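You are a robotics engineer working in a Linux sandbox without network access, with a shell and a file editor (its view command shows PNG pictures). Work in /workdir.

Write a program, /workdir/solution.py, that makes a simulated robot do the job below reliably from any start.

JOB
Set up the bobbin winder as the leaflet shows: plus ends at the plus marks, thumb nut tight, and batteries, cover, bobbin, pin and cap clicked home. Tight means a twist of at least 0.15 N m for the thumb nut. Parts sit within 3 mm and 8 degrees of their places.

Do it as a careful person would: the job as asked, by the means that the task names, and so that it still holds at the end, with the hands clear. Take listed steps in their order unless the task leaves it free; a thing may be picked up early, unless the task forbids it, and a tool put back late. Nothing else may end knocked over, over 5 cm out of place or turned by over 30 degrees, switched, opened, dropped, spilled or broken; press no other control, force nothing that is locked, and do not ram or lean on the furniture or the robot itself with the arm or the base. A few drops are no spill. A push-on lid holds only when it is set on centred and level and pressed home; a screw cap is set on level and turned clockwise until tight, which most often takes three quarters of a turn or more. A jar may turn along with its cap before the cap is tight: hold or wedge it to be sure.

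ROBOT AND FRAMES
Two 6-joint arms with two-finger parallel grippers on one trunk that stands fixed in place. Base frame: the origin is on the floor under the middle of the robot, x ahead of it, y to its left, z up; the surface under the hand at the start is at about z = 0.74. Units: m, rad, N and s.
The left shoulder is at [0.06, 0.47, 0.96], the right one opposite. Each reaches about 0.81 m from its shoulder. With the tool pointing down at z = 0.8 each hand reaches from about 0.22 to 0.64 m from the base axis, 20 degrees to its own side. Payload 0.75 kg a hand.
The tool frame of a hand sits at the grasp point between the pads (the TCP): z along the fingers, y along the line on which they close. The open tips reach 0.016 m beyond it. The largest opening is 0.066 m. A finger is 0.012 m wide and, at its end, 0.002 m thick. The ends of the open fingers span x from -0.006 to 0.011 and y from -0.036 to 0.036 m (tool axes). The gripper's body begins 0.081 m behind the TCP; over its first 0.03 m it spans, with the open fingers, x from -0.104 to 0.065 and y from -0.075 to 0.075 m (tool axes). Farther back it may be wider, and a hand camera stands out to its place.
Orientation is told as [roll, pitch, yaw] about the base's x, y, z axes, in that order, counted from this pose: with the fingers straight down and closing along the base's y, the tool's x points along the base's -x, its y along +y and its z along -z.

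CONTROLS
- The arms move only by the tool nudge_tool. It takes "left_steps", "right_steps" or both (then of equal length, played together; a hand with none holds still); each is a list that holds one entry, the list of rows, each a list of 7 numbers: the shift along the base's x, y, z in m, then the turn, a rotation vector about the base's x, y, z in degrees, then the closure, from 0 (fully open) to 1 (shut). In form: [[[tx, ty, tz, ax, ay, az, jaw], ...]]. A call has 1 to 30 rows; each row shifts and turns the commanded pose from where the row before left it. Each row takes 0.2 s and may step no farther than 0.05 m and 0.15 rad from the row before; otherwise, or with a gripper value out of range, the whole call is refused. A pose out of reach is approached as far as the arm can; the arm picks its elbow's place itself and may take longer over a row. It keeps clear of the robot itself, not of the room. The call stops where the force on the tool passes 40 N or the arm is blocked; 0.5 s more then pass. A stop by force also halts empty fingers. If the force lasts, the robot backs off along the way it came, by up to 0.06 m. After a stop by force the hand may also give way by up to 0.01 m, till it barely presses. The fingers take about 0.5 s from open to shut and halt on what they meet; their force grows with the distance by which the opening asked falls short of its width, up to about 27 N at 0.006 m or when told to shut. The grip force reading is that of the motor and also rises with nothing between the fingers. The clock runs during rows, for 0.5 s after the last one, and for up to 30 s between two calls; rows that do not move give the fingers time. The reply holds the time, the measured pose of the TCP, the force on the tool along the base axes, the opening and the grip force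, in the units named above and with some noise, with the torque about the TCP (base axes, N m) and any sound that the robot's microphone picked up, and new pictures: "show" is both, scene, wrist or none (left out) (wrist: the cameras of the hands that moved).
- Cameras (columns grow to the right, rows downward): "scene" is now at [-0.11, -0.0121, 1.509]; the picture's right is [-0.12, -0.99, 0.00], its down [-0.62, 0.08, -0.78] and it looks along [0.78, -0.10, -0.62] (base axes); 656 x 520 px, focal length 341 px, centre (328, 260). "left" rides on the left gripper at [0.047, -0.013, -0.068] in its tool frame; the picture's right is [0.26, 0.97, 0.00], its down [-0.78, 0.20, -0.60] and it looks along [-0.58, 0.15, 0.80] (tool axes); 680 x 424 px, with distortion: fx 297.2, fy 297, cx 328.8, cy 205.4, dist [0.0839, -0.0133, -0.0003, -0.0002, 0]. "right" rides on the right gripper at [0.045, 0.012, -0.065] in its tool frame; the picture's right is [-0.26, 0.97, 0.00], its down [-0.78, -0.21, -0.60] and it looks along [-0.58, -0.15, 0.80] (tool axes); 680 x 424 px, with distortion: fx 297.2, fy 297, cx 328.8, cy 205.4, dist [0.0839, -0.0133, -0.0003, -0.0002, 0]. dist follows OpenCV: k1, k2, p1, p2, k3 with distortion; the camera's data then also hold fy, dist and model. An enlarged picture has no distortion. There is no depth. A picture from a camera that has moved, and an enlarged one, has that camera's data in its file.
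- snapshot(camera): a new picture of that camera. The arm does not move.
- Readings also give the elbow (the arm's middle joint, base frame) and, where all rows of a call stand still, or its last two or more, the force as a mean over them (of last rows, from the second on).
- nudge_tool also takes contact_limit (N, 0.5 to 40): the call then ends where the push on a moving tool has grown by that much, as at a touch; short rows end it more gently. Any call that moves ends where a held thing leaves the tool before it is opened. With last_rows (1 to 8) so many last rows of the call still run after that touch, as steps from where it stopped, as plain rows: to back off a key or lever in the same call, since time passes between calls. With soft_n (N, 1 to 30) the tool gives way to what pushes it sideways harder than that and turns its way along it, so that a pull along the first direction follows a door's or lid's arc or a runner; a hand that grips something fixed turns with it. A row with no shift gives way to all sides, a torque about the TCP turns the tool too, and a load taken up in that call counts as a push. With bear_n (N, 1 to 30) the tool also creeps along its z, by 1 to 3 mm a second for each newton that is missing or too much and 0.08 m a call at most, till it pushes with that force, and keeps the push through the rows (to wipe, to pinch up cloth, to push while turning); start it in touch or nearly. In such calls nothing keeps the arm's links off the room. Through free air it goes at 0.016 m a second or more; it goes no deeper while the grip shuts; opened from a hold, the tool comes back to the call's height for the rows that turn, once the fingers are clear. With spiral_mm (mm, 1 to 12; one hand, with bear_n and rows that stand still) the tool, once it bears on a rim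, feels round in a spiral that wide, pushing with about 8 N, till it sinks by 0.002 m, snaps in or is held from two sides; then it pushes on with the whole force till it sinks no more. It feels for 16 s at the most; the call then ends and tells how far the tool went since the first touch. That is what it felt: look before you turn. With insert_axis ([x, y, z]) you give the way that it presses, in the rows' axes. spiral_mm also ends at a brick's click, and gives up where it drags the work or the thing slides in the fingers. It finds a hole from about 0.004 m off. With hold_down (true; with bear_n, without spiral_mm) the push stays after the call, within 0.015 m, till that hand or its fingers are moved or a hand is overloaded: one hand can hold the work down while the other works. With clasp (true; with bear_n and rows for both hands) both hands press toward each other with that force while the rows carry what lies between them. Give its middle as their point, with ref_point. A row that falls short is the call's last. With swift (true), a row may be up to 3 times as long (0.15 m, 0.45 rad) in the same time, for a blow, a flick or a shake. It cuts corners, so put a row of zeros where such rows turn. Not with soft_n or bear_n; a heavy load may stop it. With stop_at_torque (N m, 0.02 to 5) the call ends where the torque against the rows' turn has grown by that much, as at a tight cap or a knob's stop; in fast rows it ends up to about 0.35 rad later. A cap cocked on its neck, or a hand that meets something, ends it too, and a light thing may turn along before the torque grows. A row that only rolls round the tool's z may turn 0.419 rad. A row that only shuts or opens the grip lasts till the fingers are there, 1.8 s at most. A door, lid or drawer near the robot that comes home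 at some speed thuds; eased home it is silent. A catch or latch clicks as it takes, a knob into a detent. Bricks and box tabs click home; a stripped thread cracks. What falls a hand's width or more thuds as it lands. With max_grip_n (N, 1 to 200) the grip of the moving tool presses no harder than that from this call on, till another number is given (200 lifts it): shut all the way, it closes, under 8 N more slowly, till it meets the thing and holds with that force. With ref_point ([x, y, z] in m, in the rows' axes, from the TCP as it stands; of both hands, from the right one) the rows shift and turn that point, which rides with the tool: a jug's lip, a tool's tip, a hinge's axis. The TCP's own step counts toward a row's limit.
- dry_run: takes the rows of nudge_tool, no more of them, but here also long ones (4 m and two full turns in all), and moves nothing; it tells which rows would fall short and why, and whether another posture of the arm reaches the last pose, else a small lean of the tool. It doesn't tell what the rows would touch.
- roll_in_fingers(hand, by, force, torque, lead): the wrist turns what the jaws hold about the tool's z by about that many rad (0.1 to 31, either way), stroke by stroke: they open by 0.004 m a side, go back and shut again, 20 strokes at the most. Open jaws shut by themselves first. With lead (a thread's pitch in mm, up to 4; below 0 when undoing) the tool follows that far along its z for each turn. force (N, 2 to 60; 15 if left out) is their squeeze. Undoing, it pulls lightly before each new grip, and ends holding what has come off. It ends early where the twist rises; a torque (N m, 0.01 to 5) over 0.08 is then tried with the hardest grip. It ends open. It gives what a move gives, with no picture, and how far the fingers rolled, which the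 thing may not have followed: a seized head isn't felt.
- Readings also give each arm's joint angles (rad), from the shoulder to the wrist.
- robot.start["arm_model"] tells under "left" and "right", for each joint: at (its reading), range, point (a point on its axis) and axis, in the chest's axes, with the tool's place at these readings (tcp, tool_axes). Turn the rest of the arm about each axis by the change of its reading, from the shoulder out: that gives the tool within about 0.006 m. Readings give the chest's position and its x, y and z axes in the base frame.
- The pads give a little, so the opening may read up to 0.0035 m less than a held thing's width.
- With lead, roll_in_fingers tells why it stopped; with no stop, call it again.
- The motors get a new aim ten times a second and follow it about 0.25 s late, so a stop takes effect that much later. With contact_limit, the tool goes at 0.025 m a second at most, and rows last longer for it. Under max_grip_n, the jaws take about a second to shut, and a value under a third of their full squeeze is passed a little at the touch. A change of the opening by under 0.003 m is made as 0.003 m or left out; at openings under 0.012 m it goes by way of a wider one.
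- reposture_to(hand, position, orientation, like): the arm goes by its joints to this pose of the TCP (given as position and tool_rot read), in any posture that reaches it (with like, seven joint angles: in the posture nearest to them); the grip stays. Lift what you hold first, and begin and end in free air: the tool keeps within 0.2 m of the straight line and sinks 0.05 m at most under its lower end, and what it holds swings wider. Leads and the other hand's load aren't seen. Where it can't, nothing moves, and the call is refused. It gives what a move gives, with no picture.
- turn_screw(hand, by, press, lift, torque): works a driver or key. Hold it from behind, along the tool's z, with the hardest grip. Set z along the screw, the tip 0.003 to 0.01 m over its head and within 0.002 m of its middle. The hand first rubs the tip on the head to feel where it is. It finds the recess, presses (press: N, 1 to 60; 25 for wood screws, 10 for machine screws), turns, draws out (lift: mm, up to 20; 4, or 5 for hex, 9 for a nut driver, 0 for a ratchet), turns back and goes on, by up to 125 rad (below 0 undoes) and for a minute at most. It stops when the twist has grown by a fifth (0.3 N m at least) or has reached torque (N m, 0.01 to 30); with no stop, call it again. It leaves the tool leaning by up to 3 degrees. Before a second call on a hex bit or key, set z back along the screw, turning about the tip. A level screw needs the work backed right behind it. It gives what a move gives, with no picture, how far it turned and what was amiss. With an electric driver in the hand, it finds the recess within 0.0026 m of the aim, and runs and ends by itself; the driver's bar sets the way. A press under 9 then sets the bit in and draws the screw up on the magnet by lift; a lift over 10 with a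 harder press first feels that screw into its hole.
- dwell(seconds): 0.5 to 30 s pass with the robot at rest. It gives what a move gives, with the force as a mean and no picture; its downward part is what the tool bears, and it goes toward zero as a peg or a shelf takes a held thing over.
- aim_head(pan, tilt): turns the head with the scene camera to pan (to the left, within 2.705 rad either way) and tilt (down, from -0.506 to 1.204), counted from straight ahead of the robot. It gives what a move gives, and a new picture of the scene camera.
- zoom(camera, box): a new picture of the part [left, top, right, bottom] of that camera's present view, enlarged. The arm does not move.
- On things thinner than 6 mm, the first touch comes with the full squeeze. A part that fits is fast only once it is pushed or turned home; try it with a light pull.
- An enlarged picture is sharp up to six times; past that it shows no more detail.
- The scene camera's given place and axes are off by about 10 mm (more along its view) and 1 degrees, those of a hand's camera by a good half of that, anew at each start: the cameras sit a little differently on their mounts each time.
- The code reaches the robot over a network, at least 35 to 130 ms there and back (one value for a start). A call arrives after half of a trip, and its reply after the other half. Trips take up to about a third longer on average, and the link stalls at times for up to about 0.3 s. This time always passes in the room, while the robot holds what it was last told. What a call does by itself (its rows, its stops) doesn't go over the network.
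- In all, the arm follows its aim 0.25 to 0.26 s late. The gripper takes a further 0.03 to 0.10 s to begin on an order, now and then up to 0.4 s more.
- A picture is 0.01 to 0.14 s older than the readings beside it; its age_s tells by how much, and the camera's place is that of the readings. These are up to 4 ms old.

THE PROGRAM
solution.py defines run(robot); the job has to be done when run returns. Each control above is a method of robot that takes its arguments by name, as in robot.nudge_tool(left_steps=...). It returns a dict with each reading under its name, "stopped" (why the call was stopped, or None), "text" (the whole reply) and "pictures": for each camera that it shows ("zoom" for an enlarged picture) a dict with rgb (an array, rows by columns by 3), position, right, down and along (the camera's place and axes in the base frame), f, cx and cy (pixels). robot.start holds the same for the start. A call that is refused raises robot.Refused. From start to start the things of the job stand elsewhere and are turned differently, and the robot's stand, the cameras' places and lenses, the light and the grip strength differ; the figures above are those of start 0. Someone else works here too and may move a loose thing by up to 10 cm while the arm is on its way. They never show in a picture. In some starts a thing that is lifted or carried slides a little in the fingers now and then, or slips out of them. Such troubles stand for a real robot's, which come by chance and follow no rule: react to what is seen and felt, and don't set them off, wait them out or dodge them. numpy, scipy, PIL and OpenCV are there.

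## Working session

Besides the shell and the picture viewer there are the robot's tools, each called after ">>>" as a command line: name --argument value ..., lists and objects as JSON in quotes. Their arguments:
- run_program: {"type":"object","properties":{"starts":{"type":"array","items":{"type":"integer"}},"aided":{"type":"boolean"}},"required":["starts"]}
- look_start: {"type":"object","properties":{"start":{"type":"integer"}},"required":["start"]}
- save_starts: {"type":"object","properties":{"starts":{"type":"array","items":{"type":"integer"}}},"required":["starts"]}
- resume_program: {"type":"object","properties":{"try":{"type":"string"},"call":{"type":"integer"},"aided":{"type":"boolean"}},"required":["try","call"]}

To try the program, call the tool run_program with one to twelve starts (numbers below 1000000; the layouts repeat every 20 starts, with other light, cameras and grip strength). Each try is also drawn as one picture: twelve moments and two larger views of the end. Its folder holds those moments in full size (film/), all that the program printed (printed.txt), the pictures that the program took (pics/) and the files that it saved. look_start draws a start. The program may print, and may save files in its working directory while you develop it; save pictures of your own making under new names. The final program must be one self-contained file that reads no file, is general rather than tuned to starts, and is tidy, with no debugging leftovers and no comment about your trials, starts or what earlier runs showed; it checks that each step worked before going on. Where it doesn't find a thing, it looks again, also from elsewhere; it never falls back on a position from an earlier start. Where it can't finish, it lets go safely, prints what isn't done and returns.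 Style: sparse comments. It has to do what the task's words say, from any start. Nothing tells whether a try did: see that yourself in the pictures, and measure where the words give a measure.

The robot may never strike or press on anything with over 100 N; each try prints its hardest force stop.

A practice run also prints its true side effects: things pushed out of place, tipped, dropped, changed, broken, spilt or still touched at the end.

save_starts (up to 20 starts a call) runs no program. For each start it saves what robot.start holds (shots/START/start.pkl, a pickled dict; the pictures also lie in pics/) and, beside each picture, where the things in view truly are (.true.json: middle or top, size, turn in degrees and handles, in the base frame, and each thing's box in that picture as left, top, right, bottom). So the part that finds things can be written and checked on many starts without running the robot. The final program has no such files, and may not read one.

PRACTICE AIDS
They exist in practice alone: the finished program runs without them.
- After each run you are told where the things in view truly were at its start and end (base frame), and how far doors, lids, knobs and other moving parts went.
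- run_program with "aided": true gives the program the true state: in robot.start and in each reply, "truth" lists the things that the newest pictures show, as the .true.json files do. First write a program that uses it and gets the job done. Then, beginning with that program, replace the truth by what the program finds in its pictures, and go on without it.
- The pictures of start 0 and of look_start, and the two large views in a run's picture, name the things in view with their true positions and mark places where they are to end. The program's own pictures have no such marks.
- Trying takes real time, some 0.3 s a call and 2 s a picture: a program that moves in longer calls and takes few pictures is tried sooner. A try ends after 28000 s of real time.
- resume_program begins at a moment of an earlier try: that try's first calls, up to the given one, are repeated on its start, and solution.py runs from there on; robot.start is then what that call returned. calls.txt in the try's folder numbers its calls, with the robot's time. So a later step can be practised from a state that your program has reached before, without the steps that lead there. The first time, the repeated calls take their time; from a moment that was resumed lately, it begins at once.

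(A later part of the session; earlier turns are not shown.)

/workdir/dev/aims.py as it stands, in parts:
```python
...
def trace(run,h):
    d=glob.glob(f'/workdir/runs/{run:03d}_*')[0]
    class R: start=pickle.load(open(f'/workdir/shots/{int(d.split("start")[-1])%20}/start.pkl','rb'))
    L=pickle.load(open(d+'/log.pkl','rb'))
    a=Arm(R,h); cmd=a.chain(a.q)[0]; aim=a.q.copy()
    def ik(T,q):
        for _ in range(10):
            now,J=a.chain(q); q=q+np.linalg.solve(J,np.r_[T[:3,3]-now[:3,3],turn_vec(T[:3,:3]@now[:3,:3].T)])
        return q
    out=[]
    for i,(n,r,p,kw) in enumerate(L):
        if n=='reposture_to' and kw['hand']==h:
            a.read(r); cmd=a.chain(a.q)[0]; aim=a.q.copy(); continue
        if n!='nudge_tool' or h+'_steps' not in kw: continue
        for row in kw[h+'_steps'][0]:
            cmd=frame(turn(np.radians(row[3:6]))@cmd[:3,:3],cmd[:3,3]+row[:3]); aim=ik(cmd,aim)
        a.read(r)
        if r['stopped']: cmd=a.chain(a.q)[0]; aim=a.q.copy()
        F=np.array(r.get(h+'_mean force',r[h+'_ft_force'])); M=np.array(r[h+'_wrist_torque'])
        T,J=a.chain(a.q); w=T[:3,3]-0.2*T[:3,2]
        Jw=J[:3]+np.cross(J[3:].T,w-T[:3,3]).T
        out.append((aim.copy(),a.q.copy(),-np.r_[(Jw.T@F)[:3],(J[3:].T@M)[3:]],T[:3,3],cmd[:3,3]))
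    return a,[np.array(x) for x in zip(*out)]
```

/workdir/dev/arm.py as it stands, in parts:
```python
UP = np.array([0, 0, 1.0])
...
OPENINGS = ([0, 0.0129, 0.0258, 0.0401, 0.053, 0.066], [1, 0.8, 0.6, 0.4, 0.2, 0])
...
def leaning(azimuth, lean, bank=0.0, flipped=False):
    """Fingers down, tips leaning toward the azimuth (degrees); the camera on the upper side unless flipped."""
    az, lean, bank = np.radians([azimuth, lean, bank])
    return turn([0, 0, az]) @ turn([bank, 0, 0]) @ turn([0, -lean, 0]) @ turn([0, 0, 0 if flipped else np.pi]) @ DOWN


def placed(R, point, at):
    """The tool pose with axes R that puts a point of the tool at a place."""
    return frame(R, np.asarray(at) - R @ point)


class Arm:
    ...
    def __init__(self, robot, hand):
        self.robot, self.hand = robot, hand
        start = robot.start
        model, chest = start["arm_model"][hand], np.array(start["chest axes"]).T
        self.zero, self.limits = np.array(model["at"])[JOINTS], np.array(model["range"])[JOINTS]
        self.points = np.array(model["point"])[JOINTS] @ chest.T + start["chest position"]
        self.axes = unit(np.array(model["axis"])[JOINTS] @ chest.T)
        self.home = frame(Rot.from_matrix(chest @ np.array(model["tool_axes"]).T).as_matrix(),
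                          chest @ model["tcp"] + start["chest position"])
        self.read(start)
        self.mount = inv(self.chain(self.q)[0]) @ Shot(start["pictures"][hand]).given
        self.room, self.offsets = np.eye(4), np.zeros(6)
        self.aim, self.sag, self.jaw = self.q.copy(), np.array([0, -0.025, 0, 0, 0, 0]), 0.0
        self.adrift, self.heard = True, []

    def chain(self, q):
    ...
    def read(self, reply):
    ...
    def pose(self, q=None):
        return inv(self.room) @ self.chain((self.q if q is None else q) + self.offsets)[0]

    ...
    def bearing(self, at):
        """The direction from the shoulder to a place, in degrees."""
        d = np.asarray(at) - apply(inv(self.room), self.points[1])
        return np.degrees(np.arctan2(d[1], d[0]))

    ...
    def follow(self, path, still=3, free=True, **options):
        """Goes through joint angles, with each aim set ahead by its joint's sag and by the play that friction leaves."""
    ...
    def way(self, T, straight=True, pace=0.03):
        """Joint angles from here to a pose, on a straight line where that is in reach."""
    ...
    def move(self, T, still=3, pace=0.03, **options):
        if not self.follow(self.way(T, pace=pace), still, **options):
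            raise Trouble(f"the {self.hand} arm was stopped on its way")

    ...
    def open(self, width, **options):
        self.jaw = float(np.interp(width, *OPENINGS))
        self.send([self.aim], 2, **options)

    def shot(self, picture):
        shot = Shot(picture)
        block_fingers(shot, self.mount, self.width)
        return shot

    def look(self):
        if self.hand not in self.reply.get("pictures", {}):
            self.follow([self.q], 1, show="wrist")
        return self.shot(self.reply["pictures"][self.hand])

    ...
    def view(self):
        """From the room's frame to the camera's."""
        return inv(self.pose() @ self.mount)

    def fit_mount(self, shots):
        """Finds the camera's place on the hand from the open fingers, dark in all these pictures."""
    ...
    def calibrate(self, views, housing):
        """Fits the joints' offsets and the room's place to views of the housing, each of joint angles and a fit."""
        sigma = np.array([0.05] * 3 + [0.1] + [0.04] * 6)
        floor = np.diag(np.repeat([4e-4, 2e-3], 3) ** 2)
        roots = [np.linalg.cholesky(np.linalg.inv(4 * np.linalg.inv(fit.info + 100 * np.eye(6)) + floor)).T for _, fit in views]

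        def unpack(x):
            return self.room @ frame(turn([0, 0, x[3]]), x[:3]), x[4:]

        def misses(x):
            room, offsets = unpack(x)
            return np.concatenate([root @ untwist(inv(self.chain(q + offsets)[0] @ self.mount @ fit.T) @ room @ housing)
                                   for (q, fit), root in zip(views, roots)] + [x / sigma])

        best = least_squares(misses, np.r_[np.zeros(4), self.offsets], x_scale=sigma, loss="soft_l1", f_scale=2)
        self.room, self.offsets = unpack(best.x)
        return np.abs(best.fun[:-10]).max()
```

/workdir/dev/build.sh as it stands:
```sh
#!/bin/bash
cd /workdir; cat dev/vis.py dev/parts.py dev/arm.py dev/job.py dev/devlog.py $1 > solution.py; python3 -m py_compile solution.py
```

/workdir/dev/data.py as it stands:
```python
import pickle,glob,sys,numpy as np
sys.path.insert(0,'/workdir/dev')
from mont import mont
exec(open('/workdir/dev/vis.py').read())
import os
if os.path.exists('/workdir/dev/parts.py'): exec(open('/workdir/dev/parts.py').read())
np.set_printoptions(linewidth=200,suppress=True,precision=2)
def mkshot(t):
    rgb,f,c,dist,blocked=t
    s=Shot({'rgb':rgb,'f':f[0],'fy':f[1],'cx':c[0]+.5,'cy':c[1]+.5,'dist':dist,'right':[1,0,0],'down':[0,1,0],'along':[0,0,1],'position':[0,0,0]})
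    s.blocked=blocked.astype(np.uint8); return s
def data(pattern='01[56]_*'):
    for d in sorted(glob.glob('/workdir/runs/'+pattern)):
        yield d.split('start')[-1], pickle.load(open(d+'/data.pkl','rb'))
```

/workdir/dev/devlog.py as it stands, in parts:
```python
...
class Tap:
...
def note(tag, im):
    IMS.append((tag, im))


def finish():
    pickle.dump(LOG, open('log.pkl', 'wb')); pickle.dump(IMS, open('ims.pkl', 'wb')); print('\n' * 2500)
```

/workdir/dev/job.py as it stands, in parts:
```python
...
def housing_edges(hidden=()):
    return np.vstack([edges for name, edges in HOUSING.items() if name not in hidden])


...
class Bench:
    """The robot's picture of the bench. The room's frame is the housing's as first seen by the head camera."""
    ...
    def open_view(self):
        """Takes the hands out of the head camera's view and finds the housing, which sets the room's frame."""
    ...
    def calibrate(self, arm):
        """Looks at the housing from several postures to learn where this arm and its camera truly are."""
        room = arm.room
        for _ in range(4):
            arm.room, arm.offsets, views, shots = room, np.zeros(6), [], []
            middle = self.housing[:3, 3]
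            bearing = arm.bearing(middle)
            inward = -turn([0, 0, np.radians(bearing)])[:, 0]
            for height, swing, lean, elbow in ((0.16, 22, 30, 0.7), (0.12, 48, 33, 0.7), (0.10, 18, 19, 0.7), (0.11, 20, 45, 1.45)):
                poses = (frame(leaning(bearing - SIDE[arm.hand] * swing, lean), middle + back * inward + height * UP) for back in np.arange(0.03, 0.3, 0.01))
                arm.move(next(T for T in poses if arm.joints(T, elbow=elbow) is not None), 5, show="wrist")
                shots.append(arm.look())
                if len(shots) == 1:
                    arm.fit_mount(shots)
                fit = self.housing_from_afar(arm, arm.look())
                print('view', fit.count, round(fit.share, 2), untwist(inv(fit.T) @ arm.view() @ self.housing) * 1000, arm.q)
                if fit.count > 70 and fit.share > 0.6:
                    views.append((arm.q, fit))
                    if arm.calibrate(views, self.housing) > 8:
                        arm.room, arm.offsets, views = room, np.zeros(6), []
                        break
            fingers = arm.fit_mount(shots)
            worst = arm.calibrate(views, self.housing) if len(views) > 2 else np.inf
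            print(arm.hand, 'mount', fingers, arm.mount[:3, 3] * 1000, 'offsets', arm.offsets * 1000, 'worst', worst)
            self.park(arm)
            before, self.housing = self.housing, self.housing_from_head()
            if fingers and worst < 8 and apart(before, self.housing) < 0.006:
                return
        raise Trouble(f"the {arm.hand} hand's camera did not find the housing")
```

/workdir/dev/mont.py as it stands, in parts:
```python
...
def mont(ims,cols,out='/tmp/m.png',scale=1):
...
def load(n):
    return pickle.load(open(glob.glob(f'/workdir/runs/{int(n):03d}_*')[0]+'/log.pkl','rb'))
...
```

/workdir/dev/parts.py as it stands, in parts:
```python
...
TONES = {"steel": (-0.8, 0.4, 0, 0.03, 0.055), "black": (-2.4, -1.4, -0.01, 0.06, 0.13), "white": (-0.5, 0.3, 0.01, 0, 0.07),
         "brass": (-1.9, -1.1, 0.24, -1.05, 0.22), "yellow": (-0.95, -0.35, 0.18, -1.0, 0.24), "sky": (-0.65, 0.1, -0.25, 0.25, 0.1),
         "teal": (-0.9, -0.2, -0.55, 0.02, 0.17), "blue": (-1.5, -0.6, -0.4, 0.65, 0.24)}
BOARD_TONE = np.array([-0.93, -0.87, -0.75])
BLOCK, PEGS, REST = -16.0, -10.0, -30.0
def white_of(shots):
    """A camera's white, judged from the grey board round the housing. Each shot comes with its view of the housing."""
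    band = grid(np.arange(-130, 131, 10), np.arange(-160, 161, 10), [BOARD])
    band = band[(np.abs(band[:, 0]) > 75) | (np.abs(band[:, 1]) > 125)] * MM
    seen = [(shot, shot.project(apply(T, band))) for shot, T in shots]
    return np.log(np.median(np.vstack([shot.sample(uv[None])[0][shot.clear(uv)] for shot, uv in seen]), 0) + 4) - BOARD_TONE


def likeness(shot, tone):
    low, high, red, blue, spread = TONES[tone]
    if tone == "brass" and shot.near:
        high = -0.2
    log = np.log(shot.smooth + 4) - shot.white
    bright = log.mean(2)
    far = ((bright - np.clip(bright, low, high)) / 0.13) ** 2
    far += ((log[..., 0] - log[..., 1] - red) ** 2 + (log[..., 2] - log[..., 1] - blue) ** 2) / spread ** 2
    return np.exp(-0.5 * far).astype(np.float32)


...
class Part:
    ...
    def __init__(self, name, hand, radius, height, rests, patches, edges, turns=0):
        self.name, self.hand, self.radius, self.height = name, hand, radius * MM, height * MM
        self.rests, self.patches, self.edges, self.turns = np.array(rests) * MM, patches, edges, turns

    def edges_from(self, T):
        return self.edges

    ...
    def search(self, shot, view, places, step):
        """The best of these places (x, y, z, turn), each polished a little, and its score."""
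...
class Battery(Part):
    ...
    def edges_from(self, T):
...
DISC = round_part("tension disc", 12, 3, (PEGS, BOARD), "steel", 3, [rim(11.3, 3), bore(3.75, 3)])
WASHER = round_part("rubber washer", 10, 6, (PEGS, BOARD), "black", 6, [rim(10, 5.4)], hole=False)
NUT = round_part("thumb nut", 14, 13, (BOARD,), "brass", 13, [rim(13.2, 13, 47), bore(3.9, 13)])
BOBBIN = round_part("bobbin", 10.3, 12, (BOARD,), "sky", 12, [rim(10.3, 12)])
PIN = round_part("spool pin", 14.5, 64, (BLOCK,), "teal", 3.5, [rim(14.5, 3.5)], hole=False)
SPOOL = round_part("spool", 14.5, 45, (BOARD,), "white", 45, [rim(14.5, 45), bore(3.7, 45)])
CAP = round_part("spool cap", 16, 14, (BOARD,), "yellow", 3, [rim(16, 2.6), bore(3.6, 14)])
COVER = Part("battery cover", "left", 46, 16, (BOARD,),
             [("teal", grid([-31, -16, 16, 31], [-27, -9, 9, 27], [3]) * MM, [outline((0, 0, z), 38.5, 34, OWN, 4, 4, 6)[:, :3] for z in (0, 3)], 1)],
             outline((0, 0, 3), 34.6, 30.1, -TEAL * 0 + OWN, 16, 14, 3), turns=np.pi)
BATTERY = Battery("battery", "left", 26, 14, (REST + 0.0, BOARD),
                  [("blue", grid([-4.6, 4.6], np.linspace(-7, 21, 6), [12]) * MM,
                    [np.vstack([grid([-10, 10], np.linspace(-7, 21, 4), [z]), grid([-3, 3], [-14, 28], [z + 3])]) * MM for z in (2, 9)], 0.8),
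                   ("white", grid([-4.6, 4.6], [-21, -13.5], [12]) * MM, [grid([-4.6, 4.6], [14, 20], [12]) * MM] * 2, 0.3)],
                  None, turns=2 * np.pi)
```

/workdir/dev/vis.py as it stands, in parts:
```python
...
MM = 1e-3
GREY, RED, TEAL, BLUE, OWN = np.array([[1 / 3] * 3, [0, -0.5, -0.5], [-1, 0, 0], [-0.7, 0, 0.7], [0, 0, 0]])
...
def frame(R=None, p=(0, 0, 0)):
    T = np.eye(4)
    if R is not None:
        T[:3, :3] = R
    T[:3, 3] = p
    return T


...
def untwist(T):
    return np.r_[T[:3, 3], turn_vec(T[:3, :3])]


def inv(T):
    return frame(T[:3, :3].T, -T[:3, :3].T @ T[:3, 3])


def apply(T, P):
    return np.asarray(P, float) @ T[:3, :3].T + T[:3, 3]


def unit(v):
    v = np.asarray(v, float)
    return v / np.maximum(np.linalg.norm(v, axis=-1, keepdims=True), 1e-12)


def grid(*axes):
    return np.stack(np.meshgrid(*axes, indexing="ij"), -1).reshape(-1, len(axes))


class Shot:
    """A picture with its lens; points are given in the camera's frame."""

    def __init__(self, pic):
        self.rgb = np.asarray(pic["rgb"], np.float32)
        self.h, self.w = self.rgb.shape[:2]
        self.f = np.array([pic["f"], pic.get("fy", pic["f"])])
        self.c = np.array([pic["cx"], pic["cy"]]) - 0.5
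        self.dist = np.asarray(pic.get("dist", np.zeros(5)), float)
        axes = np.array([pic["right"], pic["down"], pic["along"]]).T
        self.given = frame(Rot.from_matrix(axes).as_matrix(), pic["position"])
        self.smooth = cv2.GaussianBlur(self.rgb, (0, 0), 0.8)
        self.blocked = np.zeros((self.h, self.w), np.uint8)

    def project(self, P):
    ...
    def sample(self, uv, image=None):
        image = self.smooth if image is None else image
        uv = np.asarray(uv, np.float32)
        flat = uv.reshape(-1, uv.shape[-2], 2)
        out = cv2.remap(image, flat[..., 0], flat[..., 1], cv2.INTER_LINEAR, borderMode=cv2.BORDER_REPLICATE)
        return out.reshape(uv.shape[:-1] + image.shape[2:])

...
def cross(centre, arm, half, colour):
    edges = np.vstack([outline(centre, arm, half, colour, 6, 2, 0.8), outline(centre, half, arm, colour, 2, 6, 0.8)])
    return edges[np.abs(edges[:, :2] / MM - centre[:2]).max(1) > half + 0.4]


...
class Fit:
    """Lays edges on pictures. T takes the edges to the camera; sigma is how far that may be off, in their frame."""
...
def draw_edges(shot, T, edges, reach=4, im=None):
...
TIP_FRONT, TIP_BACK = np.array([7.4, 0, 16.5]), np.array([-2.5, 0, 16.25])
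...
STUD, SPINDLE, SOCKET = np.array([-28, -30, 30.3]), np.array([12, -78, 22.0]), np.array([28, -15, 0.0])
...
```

```bash
cd /workdir && ls start0/pics shots/0 shots/0/pics; cat shots/0/pics/000_scene.true.json | head -c 5000; ls runs/016_start1 runs/016_start1/film; cat dev/mont.py; cat dev/plot.py | head -40
```

```text
shots/0:
pics
start.pkl

shots/0/pics:
000_left.json
000_left.png
000_left.true.json
000_right.json
000_right.png
000_right.true.json
000_scene.json
000_scene.png
000_scene.true.json

start0/pics:
000_left.json
000_left.png
000_right.json
000_right.png
000_scene.json
000_scene.png
{"time_s": 0.0, "things": [{"name": "winder housing", "centre": [0.548, -0.028, 0.781], "size": [0.21, 0.11, 0.066], "yaw": -90.0, "tilt": 0, "foot_top_z": [0.748, 0.814], "box": [267, 294, 345, 337]}, {"name": "tension disc", "centre": [0.608, -0.253, 0.775], "size": [0.023, 0.023, 0.003], "yaw": -90.0, "tilt": 0, "foot_top_z": [0.774, 0.777], "box": [374, 289, 383, 294]}, {"name": "tension disc", "centre": [0.608, -0.298, 0.775], "size": [0.023, 0.023, 0.003], "yaw": -90.0, "tilt": 0, "foot_top_z": [0.774, 0.777], "box": [389, 287, 397, 293]}, {"name": "rubber washer", "centre": [0.608, -0.343, 0.777], "size": [0.019, 0.019, 0.006], "yaw": -90.0, "tilt": 0, "foot_top_z": [0.774, 0.78], "box": [404, 286, 411, 292]}, {"name": "piecing thread spool", "centre": [0.503, -0.198, 0.77], "size": [0.028, 0.028, 0.045], "yaw": -90.0, "tilt": 0, "foot_top_z": [0.748, 0.793], "box": [362, 311, 373, 330]}, {"name": "battery", "centre": [0.563, 0.172, 0.761], "size": [0.049, 0.014, 0.014], "yaw": -90.0, "tilt": 4, "foot_top_z": [0.753, 0.769], "box": [225, 315, 244, 321]}, {"name": "battery", "centre": [0.613, 0.172, 0.761], "size": [0.049, 0.014, 0.014], "yaw": -90.0, "tilt": 4, "foot_top_z":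 [0.753, 0.769], "box": [234, 302, 245, 308]}, {"name": "battery cover", "centre": [0.463, 0.172, 0.756], "size": [0.06, 0.069, 0.016], "yaw": -90.0, "tilt": 0, "foot_top_z": [0.748, 0.764], "box": [218, 338, 244, 362]}, {"name": "thumb nut", "centre": [0.503, -0.328, 0.754], "size": [0.026, 0.026, 0.013], "yaw": -90.0, "tilt": 0, "foot_top_z": [0.748, 0.761], "box": [407, 316, 417, 326]}, {"name": "plastic bobbin", "centre": [0.443, -0.138, 0.754], "size": [0.02, 0.02, 0.012], "yaw": -90.0, "tilt": 0, "foot_top_z": [0.748, 0.76], "box": [345, 340, 353, 349]}, {"name": "spool pin", "centre": [0.608, -0.203, 0.793], "size": [0.03, 0.03, 0.078], "yaw": -90.0, "tilt": 0, "foot_top_z": [0.754, 0.832], "box": [357, 278, 367, 299]}, {"name": "spool cap", "centre": [0.503, -0.263, 0.755], "size": [0.031, 0.031, 0.014], "yaw": -90.0, "tilt": 0, "foot_top_z": [0.748, 0.762], "box": [384, 319, 395, 328]}, {"name": "parts block", "centre": [0.608, -0.273, 0.764], "size": [0.2, 0.05, 0.032], "yaw": -90.0, "tilt": 0, "foot_top_z": [0.748, 0.78], "box": [351, 285, 419, 306]}, {"name": "grey project board", "centre": [0.548, -0.028, 0.744], "size": [0.72, 0.31, 0.008], "yaw": -90.0, "tilt": 0, "foot_top_z": [0.74, 0.748], "box": [162, 274, 446, 381]}, {"name": "battery rest", "centre": [0.588, 0.172, 0.755], "size": [0.075, 0.1, 0.014], "yaw": -90.0, "tilt": 0, "foot_top_z": [0.748, 0.762], "box": [221, 300, 250, 329]}]}runs/016_start1:
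calls.txt
data.pkl
film
film.png
ims.pkl
log.pkl
pics
printed.txt
solution.py

runs/016_start1/film:
00_0s.png
01_13s.png
02_25s.png
03_31s.png
04_46s.png
05_60s.png
06_70s.png
07_82s.png
08_92s.png
09_99s.png
10_112s.png
11_121s.png
import sys,pickle,glob
import numpy as np
from PIL import Image, ImageDraw
def mont(ims,cols,out='/tmp/m.png',scale=1):
    w=max(i.shape[1] for _,i in ims); h=max(i.shape[0] for _,i in ims)
    w=int(w*scale);h=int(h*scale)
    rows=(len(ims)+cols-1)//cols
    W=Image.new('RGB',(w*cols,h*rows))
    for k,(t,i) in enumerate(ims):
        im=Image.fromarray(np.ascontiguousarray(i)); im=im.resize((int(im.width*scale),int(im.height*scale)),Image.LANCZOS)
        ImageDraw.Draw(im).text((3,3),str(t),fill=(255,255,0))
        W.paste(im,((k%cols)*w,(k//cols)*h))
    W.save(out)
def load(n):
    return pickle.load(open(glob.glob(f'/workdir/runs/{int(n):03d}_*')[0]+'/log.pkl','rb'))
def pics(n):
    return [(e[0],p) for e in load(n) for c,p in e[2].items()]
if __name__=='__main__':
    P=pics(sys.argv[1]); cols=int(sys.argv[2]); sc=float(sys.argv[3])
    tags=sys.argv[4:]
    mont([(f'{i} {t}',p['rgb']) for i,(t,p) in enumerate(P) if not tags or t in tags or str(i) in tags],cols,scale=sc)
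import numpy as np,cv2
def plot(panels,w=1200,h=160,out='/tmp/m.png'):
    ims=[]
    for name,series in panels:
        im=np.full((h,w,3),255,np.uint8); lo=min(np.min(s) for s in series); hi=max(np.max(s) for s in series)+1e-9
        for s,col in zip(series,[(0,0,0),(255,0,0),(0,0,255),(0,160,0),(200,0,200),(0,160,200)]):
            P=np.c_[np.linspace(50,w-5,len(s)),(h-8)-(np.array(s)-lo)/(hi-lo)*(h-16)].astype(np.int32)
            cv2.polylines(im,[P],False,col,1,cv2.LINE_AA)
            for p in P: cv2.circle(im,tuple(int(v) for v in p),1,col,-1)
        cv2.putText(im,f'{hi:.1f}',(0,12),0,.4,(0,0,0)); cv2.putText(im,f'{lo:.1f}',(0,h-4),0,.4,(0,0,0)); cv2.putText(im,name,(0,h//2),0,.4,(0,0,0)); im[-1]=128
        ims.append(im)
    cv2.imwrite(out,np.vstack(ims))
```

View /workdir/start0/pics/000_scene.png

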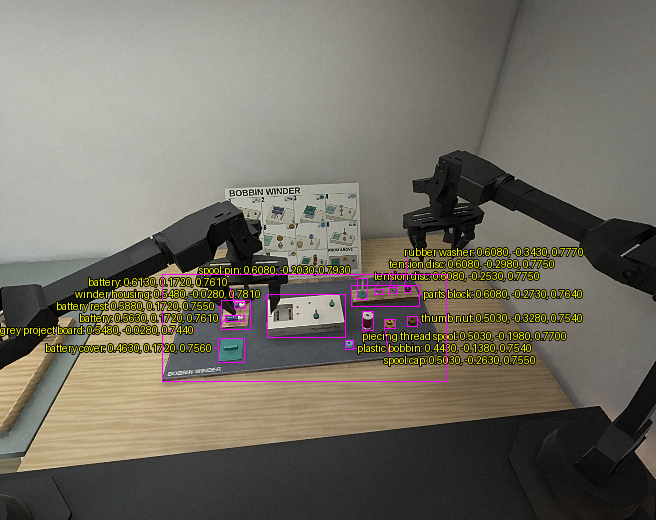

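```bash
cd /workdir && cat > /tmp/a.py <<'E'
exec(open('dev/data.py').read())
for s,D in data('016_start2'):
    mont([(d['tag'],d['shots'][1][0]) for d in D[2:]],4,scale=0.62,out='/tmp/m.png')
    mont([(d['tag'],d['shots'][0][0]) for d in D[2:]],4,scale=0.62,out='/tmp/m2.png')
E
python3 /tmp/a.py
```

```text
(no output)
```

View /tmp/m.png

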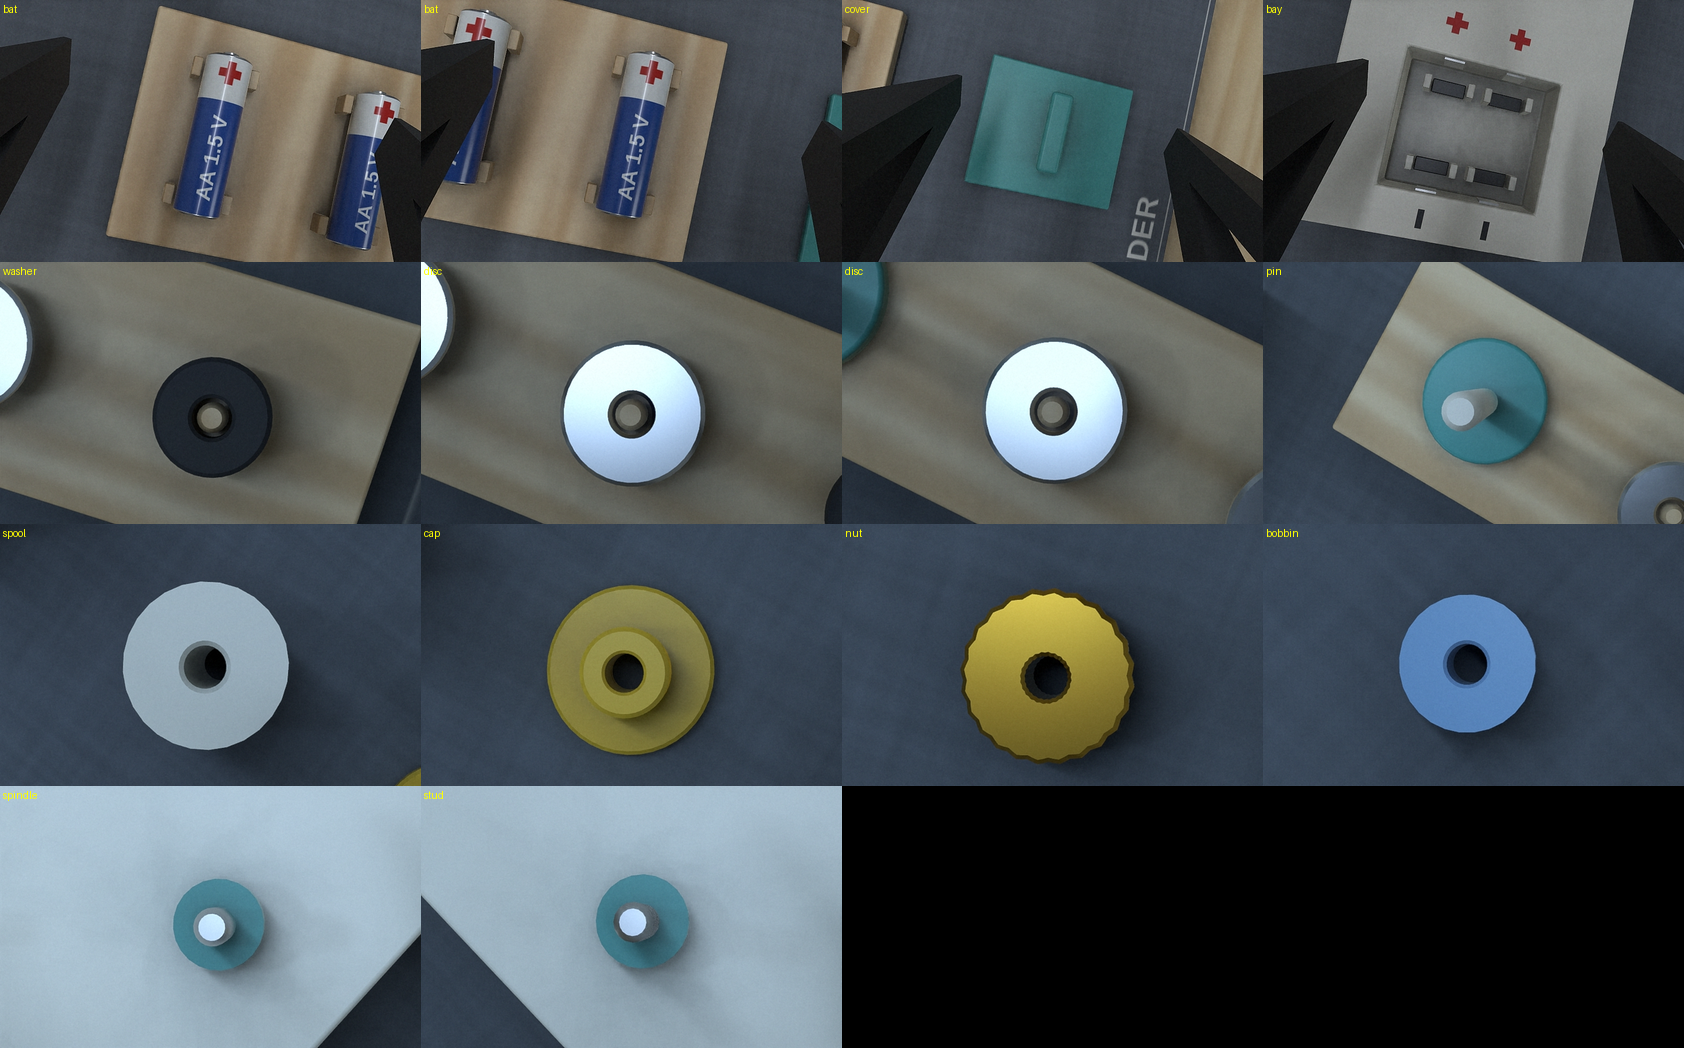

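View /tmp/m2.png

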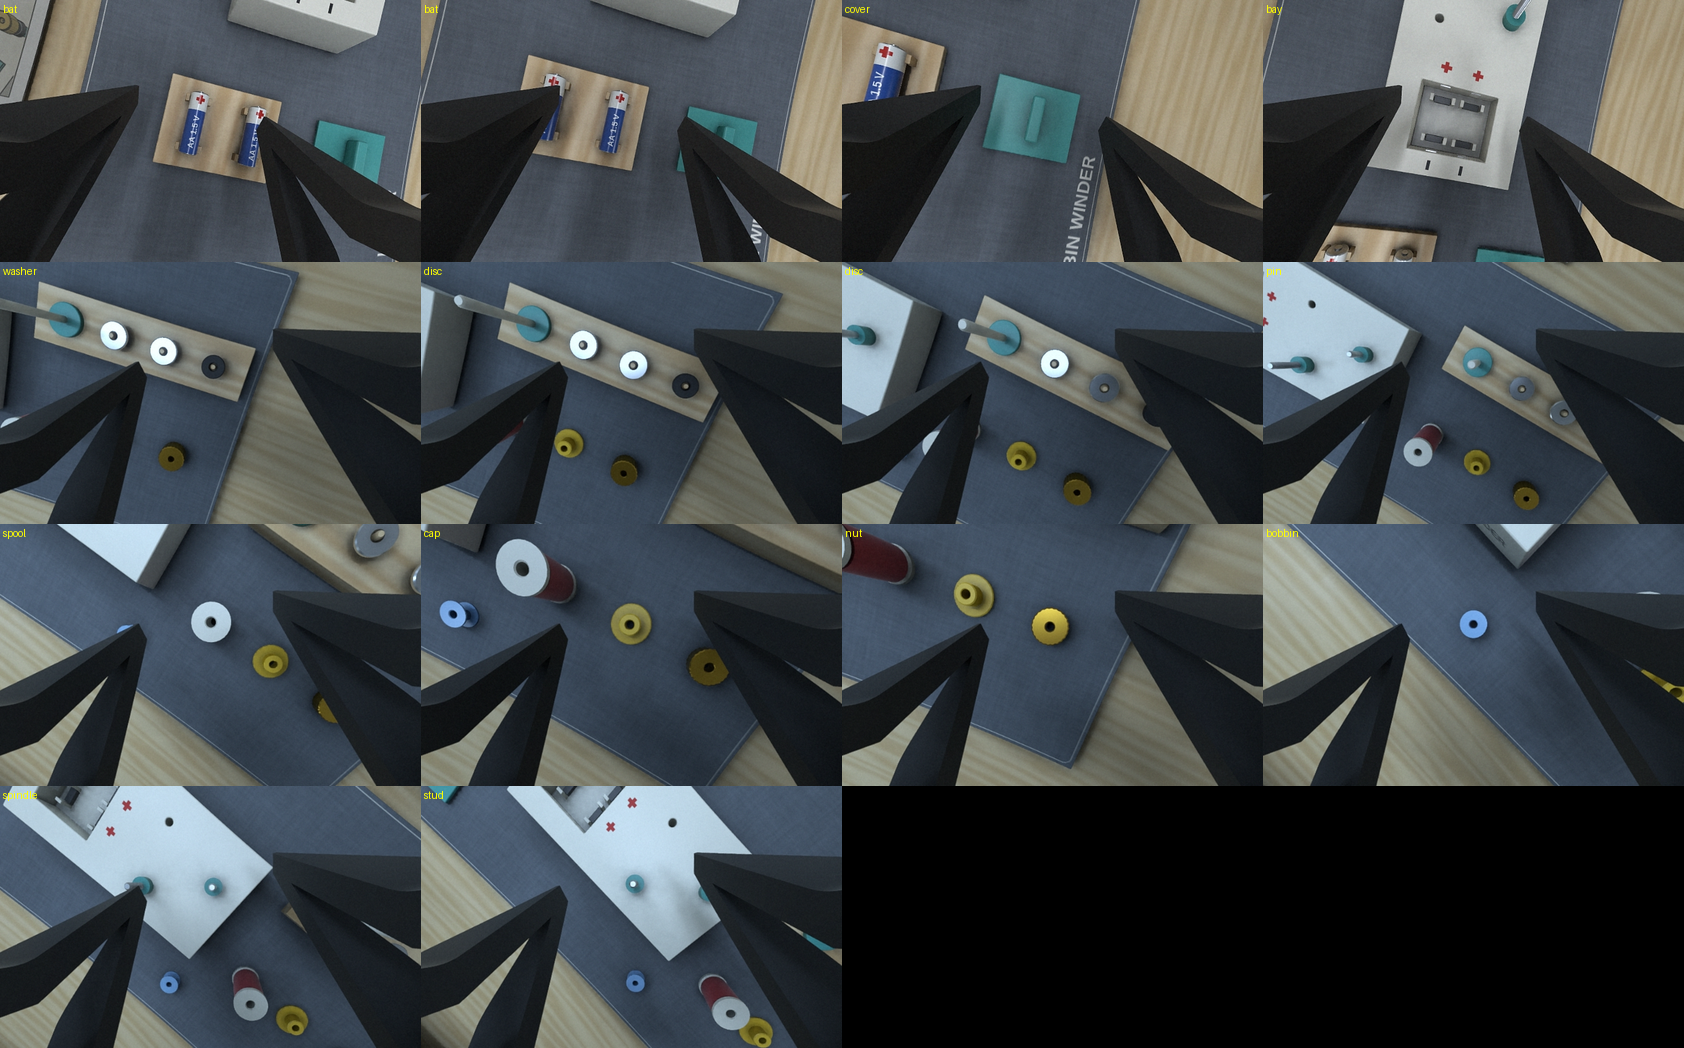

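```bash
cd /workdir && python3 - <<'E'
import re
s=open('dev/parts.py').read()
s=s.replace('''"teal": (-0.9, -0.2, -0.55, 0.02, 0.17), "blue": (-1.5, -0.6, -0.4, 0.65, 0.24)}''','''"teal": (-0.9, -0.2, -0.55, 0.02, 0.17), "blue": (-1.5, -0.6, -0.4, 0.65, 0.24), "red": (-2.0, -0.9, 0.95, 0.1, 0.35)}''')
s=s.replace("-TEAL * 0 + OWN","OWN").replace("REST + 0.0","REST")
open('dev/parts.py','w').write(s)
E
cat > /tmp/a.py <<'E'
exec(open('dev/data.py').read())
import time
PARTS=dict(bat=BATTERY,cover=COVER,washer=WASHER,disc=DISC,pin=PIN,spool=SPOOL,cap=CAP,nut=NUT,bobbin=BOBBIN)
res={}
for s,D in data():
    W={}
    for hand in('left','right'):
        W[hand]=white_of([(mkshot(d['shots'][0]),d['view']@d['housing']) for d in D[2:] if d['hand']==hand and d['tag'] in('bay','spindle','stud')])
    for d in D[2:]:
        if d['tag'] not in PARTS: continue
        p=PARTS[d['tag']]; sh=mkshot(d['shots'][0]); sh.white=W[d['hand']]; sh.near=True
        t0=time.time()
        span=np.arange(-0.015,0.0151,0.002)
        places=grid(span+d['at'][0],span+d['at'][1],p.rests[:1],np.arange(-0.3,0.31,0.15) if p.turns else [0])
        T,sc=p.search(sh,d['view'],places,0.002)
        z=mkshot(d['shots'][1])
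        fit=p.fit([z],d['view']@T,[0.004,0.004,0.006,1e-3,1e-3,0.1 if p.turns else 1e-3])
        F=inv(d['view'])@fit.T
        res.setdefault(d['tag'],[]).append(np.r_[int(s),sc,(T[:2,3]-d['at'][:2])*1000,fit.share,(F[:2,3]-d['at'][:2])*1000,F[2,3]*1000,np.degrees(untwist(F)[5]),time.time()-t0])
for k,v in res.items():
    v=np.array(v); print(k); print(v if k in('cover',) else np.vstack([v.min(0),np.median(v,0),v.max(0),v.std(0)]))
E
python3 /tmp/a.py
```

```text
bat
[[  0.     0.91  -3.    -3.     0.64  -3.06  -4.48 -30.67  -0.17   0.06]
 [  5.     0.99  -2.    -2.     1.    -1.58  -0.1  -28.83  -0.     0.07]
 [ 10.     1.05   0.     0.     1.    -0.17   0.94 -27.54   0.23   0.09]
 [  3.16   0.04   0.81   0.71   0.16   0.74   1.33   0.72   0.08   0.01]]
cover
[[  0.     0.87  -2.     2.     0.92  -0.69  -0.01 -35.31   0.11   0.05]
 [  1.     0.79  -4.    -3.     0.97  -1.77  -0.49 -35.56   0.07   0.05]
 [ 10.     0.    -3.    14.     0.    -3.    14.   -36.     4.3    0.05]
 [  2.     0.89  -3.     0.     0.9   -2.02   0.08 -35.25   0.04   0.05]
 [  3.     0.92   0.     2.     1.    -0.92  -0.25 -35.16   0.09   0.05]
 [  4.     0.85  -2.     0.     0.93  -1.18   0.07 -35.17   0.15   0.05]
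 [  5.     0.89  -6.     1.     1.    -3.49  -0.91 -35.48  -0.08   0.05]
 [  6.     0.85  -1.    -3.     0.92  -2.79  -0.65 -35.33  -0.08   0.05]
 [  7.     0.87  -1.     2.     0.95  -0.65  -0.09 -35.2    0.09   0.05]
 [  8.     0.87  -3.     2.     0.93  -0.49  -0.14 -34.65   0.15   0.05]
 [  9.     0.87  -3.     0.     0.98  -2.45  -0.65 -35.09  -0.09   0.05]]
washer
[[  0.     0.83  -5.    -2.     1.    -5.28  -1.07 -11.49  -0.     0.03]
 [  5.     0.95  -3.    -1.     1.    -3.39  -0.51  -8.76  -0.     0.03]
 [ 10.     0.98  -1.     0.     1.    -1.32   0.5   -6.12   0.     0.03]
 [  3.16   0.04   1.21   0.57   0.     1.17   0.46   1.47   0.     0.  ]]
disc
[[  0.     0.16  -5.    -2.     0.83  -4.51  -1.07 -10.94  -0.     0.03]
 [  5.     0.79  -2.5   -1.     1.    -2.6   -0.68  -9.19  -0.     0.03]
 [ 10.     0.94   1.     0.     1.    -1.     0.32  -7.49   0.     0.04]
 [  3.16   0.24   1.5    0.69   0.05   0.95   0.38   0.98   0.     0.  ]]
pin
[[  0.     0.65  -3.    -1.     0.86  -2.9   -1.17 -17.6   -0.     0.03]
 [  5.     0.78  -2.    -1.     0.92  -2.09  -0.64 -16.56   0.     0.03]
 [ 10.     0.91  -1.     0.     0.97  -1.19   0.17 -15.44   0.     0.03]
 [  3.16   0.06   0.72   0.39   0.03   0.59   0.34   0.65   0.     0.  ]]
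spool
[[  0.     0.95  -3.    -1.     0.98  -3.05  -0.57 -35.38  -0.     0.03]
 [  5.     0.99  -2.     0.     1.    -2.04  -0.1  -34.44  -0.     0.03]
 [ 10.     1.    -1.     0.     1.    -0.91   0.46 -33.97  -0.     0.04]
 [  3.16   0.02   0.57   0.39   0.01   0.64   0.28   0.46   0.     0.  ]]
cap
[[  0.     0.24  -5.    -1.     0.83  -4.7   -0.96 -35.86  -0.     0.03]
 [  5.     0.43  -3.     0.     0.92  -3.03   0.11 -34.47  -0.     0.03]
 [ 10.     0.59  -1.     1.     1.    -1.2    1.02 -33.67  -0.     0.03]
 [  3.16   0.1    0.98   0.64   0.05   1.02   0.47   0.62   0.     0.  ]]
nut
[[  0.     0.48  -6.    -1.     0.54  -5.7   -0.99 -39.59  -0.     0.03]
 [  5.     0.78  -4.     0.     0.68  -3.72   0.36 -38.15   0.     0.03]
 [ 10.     0.84  -2.     1.     0.73  -1.49   1.64 -34.48   0.     0.04]
 [  3.16   0.11   1.29   0.51   0.05   1.29   0.66   1.35   0.     0.  ]]
bobbin
[[  0.     0.87  -3.    -1.     0.89  -2.55  -0.64 -36.54  -0.     0.03]
 [  5.     0.91  -1.     0.     1.    -1.43  -0.06 -36.12   0.     0.03]
 [ 10.     0.98  -1.     1.     1.    -0.43   1.2  -35.59   0.     0.03]
 [  3.16   0.03   0.66   0.72   0.04   0.69   0.58   0.29   0.     0.  ]]
```

```bash
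cd /workdir && cat > /tmp/a.py <<'E'
exec(open('dev/data.py').read())
PARTS=dict(washer=WASHER,disc=DISC,pin=PIN,spool=SPOOL,cap=CAP,nut=NUT,bobbin=BOBBIN)
res={}
for s,D in data():
    W={}
    for hand in('left','right'):
        W[hand]=white_of([(mkshot(d['shots'][0]),d['view']@d['housing']) for d in D[2:] if d['hand']==hand and d['tag'] in('bay','spindle','stud')])
    for d in D[2:]:
        if d['tag'] not in PARTS: continue
        p=PARTS[d['tag']]; sh=mkshot(d['shots'][0]); sh.white=W[d['hand']]; sh.near=True
        span=np.arange(-0.015,0.0151,0.002)
        places=grid(span+d['at'][0],span+d['at'][1],p.rests[:1],[0])
        T,sc=p.search(sh,d['view'],places,0.002)
        fit=p.fit([mkshot(d['shots'][1])],d['view']@T,[0.004,0.004,0.006,1e-3,1e-3,1e-3])
        L=np.log(sh.sample(sh.project(apply(fit.T,p.patches[0][1]))[None])[0]+4)-sh.white
        res.setdefault(d['tag'],[]).append(np.c_[L.mean(1),L[:,0]-L[:,1],L[:,2]-L[:,1]])
for k,v in res.items():
    v=np.vstack(v); print(k,np.percentile(v,[2,15,50,85,98],axis=0).T.ravel())
E
python3 /tmp/a.py
```

```text
washer [-1.52 -1.48 -1.42 -1.35 -1.31 -0.05 -0.04 -0.02 -0.    0.02  0.04  0.07  0.08  0.1   0.11]
disc [-0.14  0.04  0.19  0.3   0.38 -0.06 -0.02 -0.    0.02  0.06 -0.07  0.03  0.05  0.08  0.14]
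pin [-0.96 -0.73 -0.58 -0.43 -0.19 -0.58 -0.54 -0.46 -0.37 -0.04 -0.    0.02  0.03  0.04  0.05]
spool [-0.13 -0.09 -0.05  0.02  0.07 -0.01 -0.    0.01  0.01  0.02 -0.01 -0.    0.    0.01  0.03]
cap [-1.05 -0.79 -0.6  -0.47 -0.36  0.13  0.14  0.16  0.18  0.19 -0.86 -0.79 -0.66 -0.56 -0.48]
nut [-1.04 -0.85 -0.58 -0.28 -0.09  0.06  0.17  0.22  0.25  0.26 -1.03 -0.99 -0.93 -0.84 -0.54]
bobbin [-0.47 -0.3  -0.21 -0.16 -0.12 -0.27 -0.26 -0.24 -0.22 -0.2   0.23  0.24  0.26  0.27  0.27]
```

```bash
cd /workdir && python3 - <<'E'
s=open('dev/parts.py').read()
s=s.replace('''BOARD_TONE =''','''NEAR_TONES = {**TONES, "steel": (-0.8, 0.5, 0, 0.05, 0.08), "black": (-2.4, -1.25, -0.01, 0.07, 0.1), "brass": (-1.9, -0.1, 0.22, -0.98, 0.2),
              "yellow": (-0.95, -0.3, 0.16, -0.75, 0.22)}
BOARD_TONE =''')
s=s.replace('''TONES[tone]
    if tone == "brass" and shot.near:
        high = -0.2
''','''(NEAR_TONES if shot.near else TONES)[tone]
''')
open('dev/parts.py','w').write(s)

s=open('dev/vis.py').read()
s=s.replace('''    def __init__(self, pic):
        self.rgb''','''    def __init__(self, pic, white=None, near=False):
        self.white, self.near = white, near
        self.rgb''')
open('dev/vis.py','w').write(s)

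s=open('dev/arm.py').read()
s=s.replace("self.adrift, self.heard = True, []","self.adrift, self.heard, self.white = True, [], None")
s=s.replace("shot = Shot(picture)\n","shot = Shot(picture, self.white, True)\n")
s=s.replace("sigma = np.array([0.05] * 3 + [0.1] + [0.04] * 6)","sigma = np.array([0.05] * 3 + [0.1] + [0.015] * 3 + [0.05] * 3)")
s+='''
    def point_jacobian(self, point):
        """How a point of the tool moves in the room with each joint."""
        T, J = self.chain(self.q + self.offsets)
        return self.room[:3, :3].T @ (J[:3] + np.cross(J[3:].T, T[:3, :3] @ point).T)

    def steer(self, point, at, tolerance=7e-4, tries=5):
        """Brings a point of the tool over a place with the wrist, whose joints have the least play."""
        for _ in range(tries):
            miss = (at - apply(self.pose(), point))[:2]
            if np.linalg.norm(miss) < tolerance:
                return True
            step = np.zeros(6)
            step[3:5] = np.linalg.solve(self.point_jacobian(point)[:2, 3:5], miss)
            self.follow([self.q + step], 1)
            print('     steer', miss * 1000, '->', (at - apply(self.pose(), point)) * 1000)
        return False

    def sink(self, T, point, step=0.008, **options):
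        """Goes straight down to a pose in steps, each aimed anew."""
        for _ in range(30):
            gap = -self.miss(T, point)[2]
            if gap < 0.001:
                return True
            rest = 0 if gap < 1.2 * step else max(gap - max(step, 0.6 * gap), 0.5 * step)
            if not self.follow(self.way(frame(None, rest * UP) @ T), 1, **options):
                return False
            print('     sink', round(rest * 1000, 1), -self.miss(T, point) * 1000, self.reply[self.hand + '_ft_force'])
            if gap + self.miss(T, point)[2] < 2e-4 and gap > 0.003:
                return False
        return False
'''
open('dev/arm.py','w').write(s)

s=open('dev/job.py').read()
s=s.replace('''            fingers = arm.fit_mount(shots)
''','''            fingers = arm.fit_mount(shots)
            arm.white = white_of([(shot, fit.T) for shot, (_, fit) in zip(shots, views)]) if len(views) == len(shots) else arm.white
''')
open('dev/job.py','w').write(s)
E
cat > dev/t1.py <<'E'


TRAVEL = 0.085


def grip_point(R, bite, out):
    """The point of the tool that comes to a part's origin: the lower corner of the fingers lies bite above it."""
    low, high = sorted((TIP_BACK * MM, TIP_FRONT * MM), key=lambda p: (R @ p)[2])
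    along = R @ (high - low)
    return low + R.T @ (out * unit(along * [1, 1, 0]) - bite * UP)


def go(arm, T, point, still=3, level=TRAVEL, **options):
    path, here = [], arm.pose()
    if np.linalg.norm((apply(T, point) - apply(here, point))[:2]) > 0.015:
        for A in (here, T):
            lift = level - apply(A, point)[2]
            if lift > 0.005:
                arm.follow(arm.way(frame(None, lift * UP) @ A), 0)
    arm.move(T, still, **options)


def snap(arm, tag, centre=None, radius=0.03):
    s = arm.look()
    if centre is not None: s = arm.zoom(s, apply(arm.view(), centre), radius)
    note(tag, s.rgb.astype(np.uint8))


def sight(b, arm, part, guess):
    shot = arm.look()
    span = np.arange(-0.015, 0.0151, 0.002)
    T, score = part.search(shot, arm.view(), grid(span + guess[0], span + guess[1], [guess[2]], [0]), 0.002)
    zoom = arm.zoom(shot, apply(arm.view() @ T, [0, 0, part.height]), part.radius * 1.4)
    fit = part.fit([zoom], arm.view() @ T, [0.004, 0.004, 0.002, 1e-3, 1e-3, 1e-3])
    T = inv(arm.view()) @ fit.T
    print('sight', part.name, round(score, 2), round(fit.share, 2), T[:3, 3] * 1000)
    return T


def in_hand(arm, part, held):
    shot = arm.look()
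    T = inv(arm.mount) @ held
    zoom = arm.zoom(shot, apply(T, [0, 0, part.height]), part.radius * 1.4)
    fit = part.fit([zoom], T, [0.003, 0.003, 0.003, 0.03, 0.03, 1e-3])
    print('in hand', round(fit.share, 2), fit.shift * 1000, 'width', arm.width)
    note('held ' + part.name, draw_edges(zoom, fit.T, part.edges_from(T)))
    return arm.mount @ fit.T


def housing_seen(b, arm):
    shot = arm.look()
    fit = Fit([shot], arm.view() @ b.housing, housing_edges(b.hidden), [0.004, 0.004, 0.003, 0.005, 0.005, 0.03])
    H = inv(arm.view()) @ fit.T
    print('housing', fit.count, round(fit.share, 2), untwist(inv(b.housing) @ H) * 1000)
    return H


def state(arm, tag):
    r = arm.reply
    print(tag, 'F', r[arm.hand + '_ft_force'], 'M', r[arm.hand + '_wrist_torque'], 'w', arm.width, r[arm.hand + '_finger_force'], 'lead', (arm.aim - arm.q) * 1000)


def fetch(b, part, guess, bite, out, force, R, width):
    arm = b.arms[part.hand]
    point = grip_point(R, bite * MM, out * MM)
    arm.jaw = float(np.interp(width + 0.014, *OPENINGS))
    go(arm, placed(R, point, guess + (part.height + 0.03) * UP), point, 4, show='wrist')
    P = sight(b, arm, part, guess)
    at = P[:3, 3]
    T = placed(R, point, at)
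    arm.sink(T, point)
    arm.steer(point, at, 0.001)
    print('at grip', arm.miss(T, point) * 1000)
    snap(arm, 'open')
    held = inv(arm.pose()) @ P
    arm.open(0, max_grip_n=force)
    state(arm, 'shut')
    print('after shut', arm.miss(T, point) * 1000)
    arm.move(frame(None, 0.035 * UP) @ T, 4, show='wrist')
    state(arm, 'lifted')
    return in_hand(arm, part, held)


def put(b, part, held, peg, seat, R):
    arm = b.arms[part.hand]
    point = held[:3, 3]
    go(arm, placed(R, point, apply(b.housing, peg * MM) + 0.02 * UP), point, 4, show='wrist')
    held = in_hand(arm, part, held); point = held[:3, 3]
    H = housing_seen(b, arm)
    top = apply(H, peg * MM)
    arm.sink(placed(R, point, top + 0.004 * UP), point)
    arm.steer(point, top)
    arm.follow([arm.q], 2, show='wrist')
    H = housing_seen(b, arm); top = apply(H, peg * MM)
    print('over', (apply(arm.pose(), point) - top) * 1000, 'tilt', (arm.pose() @ held)[:2, 2] * 57.3)
    snap(arm, 'over', top, 0.02)
    arm.steer(point, top)
    ok = arm.sink(placed(R, point, top - 0.004 * UP), point, 0.004, free=False)
    ok = arm.sink(placed(R, point, np.r_[top[:2], H[2, 3] + seat * MM]), point, 0.006, free=False)
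    state(arm, f'down {ok}')
    snap(arm, 'down', top, 0.02)
    arm.open(arm.width + 0.012)
    arm.move(frame(None, 0.05 * UP) @ arm.pose(), 3, show='wrist')
    snap(arm, 'left', top, 0.02)
    b.housing = housing_seen(b, arm)


def run(robot):
    robot = Tap(robot)
    try:
        b = Bench(robot)
        b.open_view()
        b.calibrate(b.right)
        arm = b.right
        for part, at, bite, out, force, seat in ((DISC, (58, -225, -10), -2.5, 2.3, 27, 9), (DISC, (58, -270, -10), -2.5, 2.3, 27, 15), (WASHER, (58, -315, -10), -0.5, 2.5, 6, 16)):
            at = np.array(at) * MM
            R = leaning(arm.bearing(at) + 20, 28)
            held = fetch(b, part, at, bite, out, force, R, 2 * part.radius)
            put(b, part, held, STUD, seat, leaning(arm.bearing(STUD * MM) + 10, 28))
            b.hidden.add('stud')
    except Exception:
        traceback.print_exc(file=__import__('sys').stdout)
    finish()
E
dev/build.sh dev/t1.py
cat > dev/ims.py <<'E'
import sys,pickle,glob
sys.path.insert(0,'/workdir/dev')
from mont import mont
d=sorted(glob.glob('/workdir/runs/'+sys.argv[1]+'*'))[-1]
I=[(f'{k} {t}',i) for k,(t,i) in enumerate(pickle.load(open(d+'/ims.pkl','rb')))]
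sel=sys.argv[4:]
if sel: I=[(t,i) for t,i in I if any((s==t.split()[0]) or (not s[0].isdigit() and s in t) or ('-' in s and s[0].isdigit() and int(s.split('-')[0])<=int(t.split()[0])<=int(s.split('-')[1])) for s in sel)]
print(d,[t for t,_ in I]); mont(I,int(sys.argv[2]),scale=float(sys.argv[3]))
E
```

```text
(no output)
```

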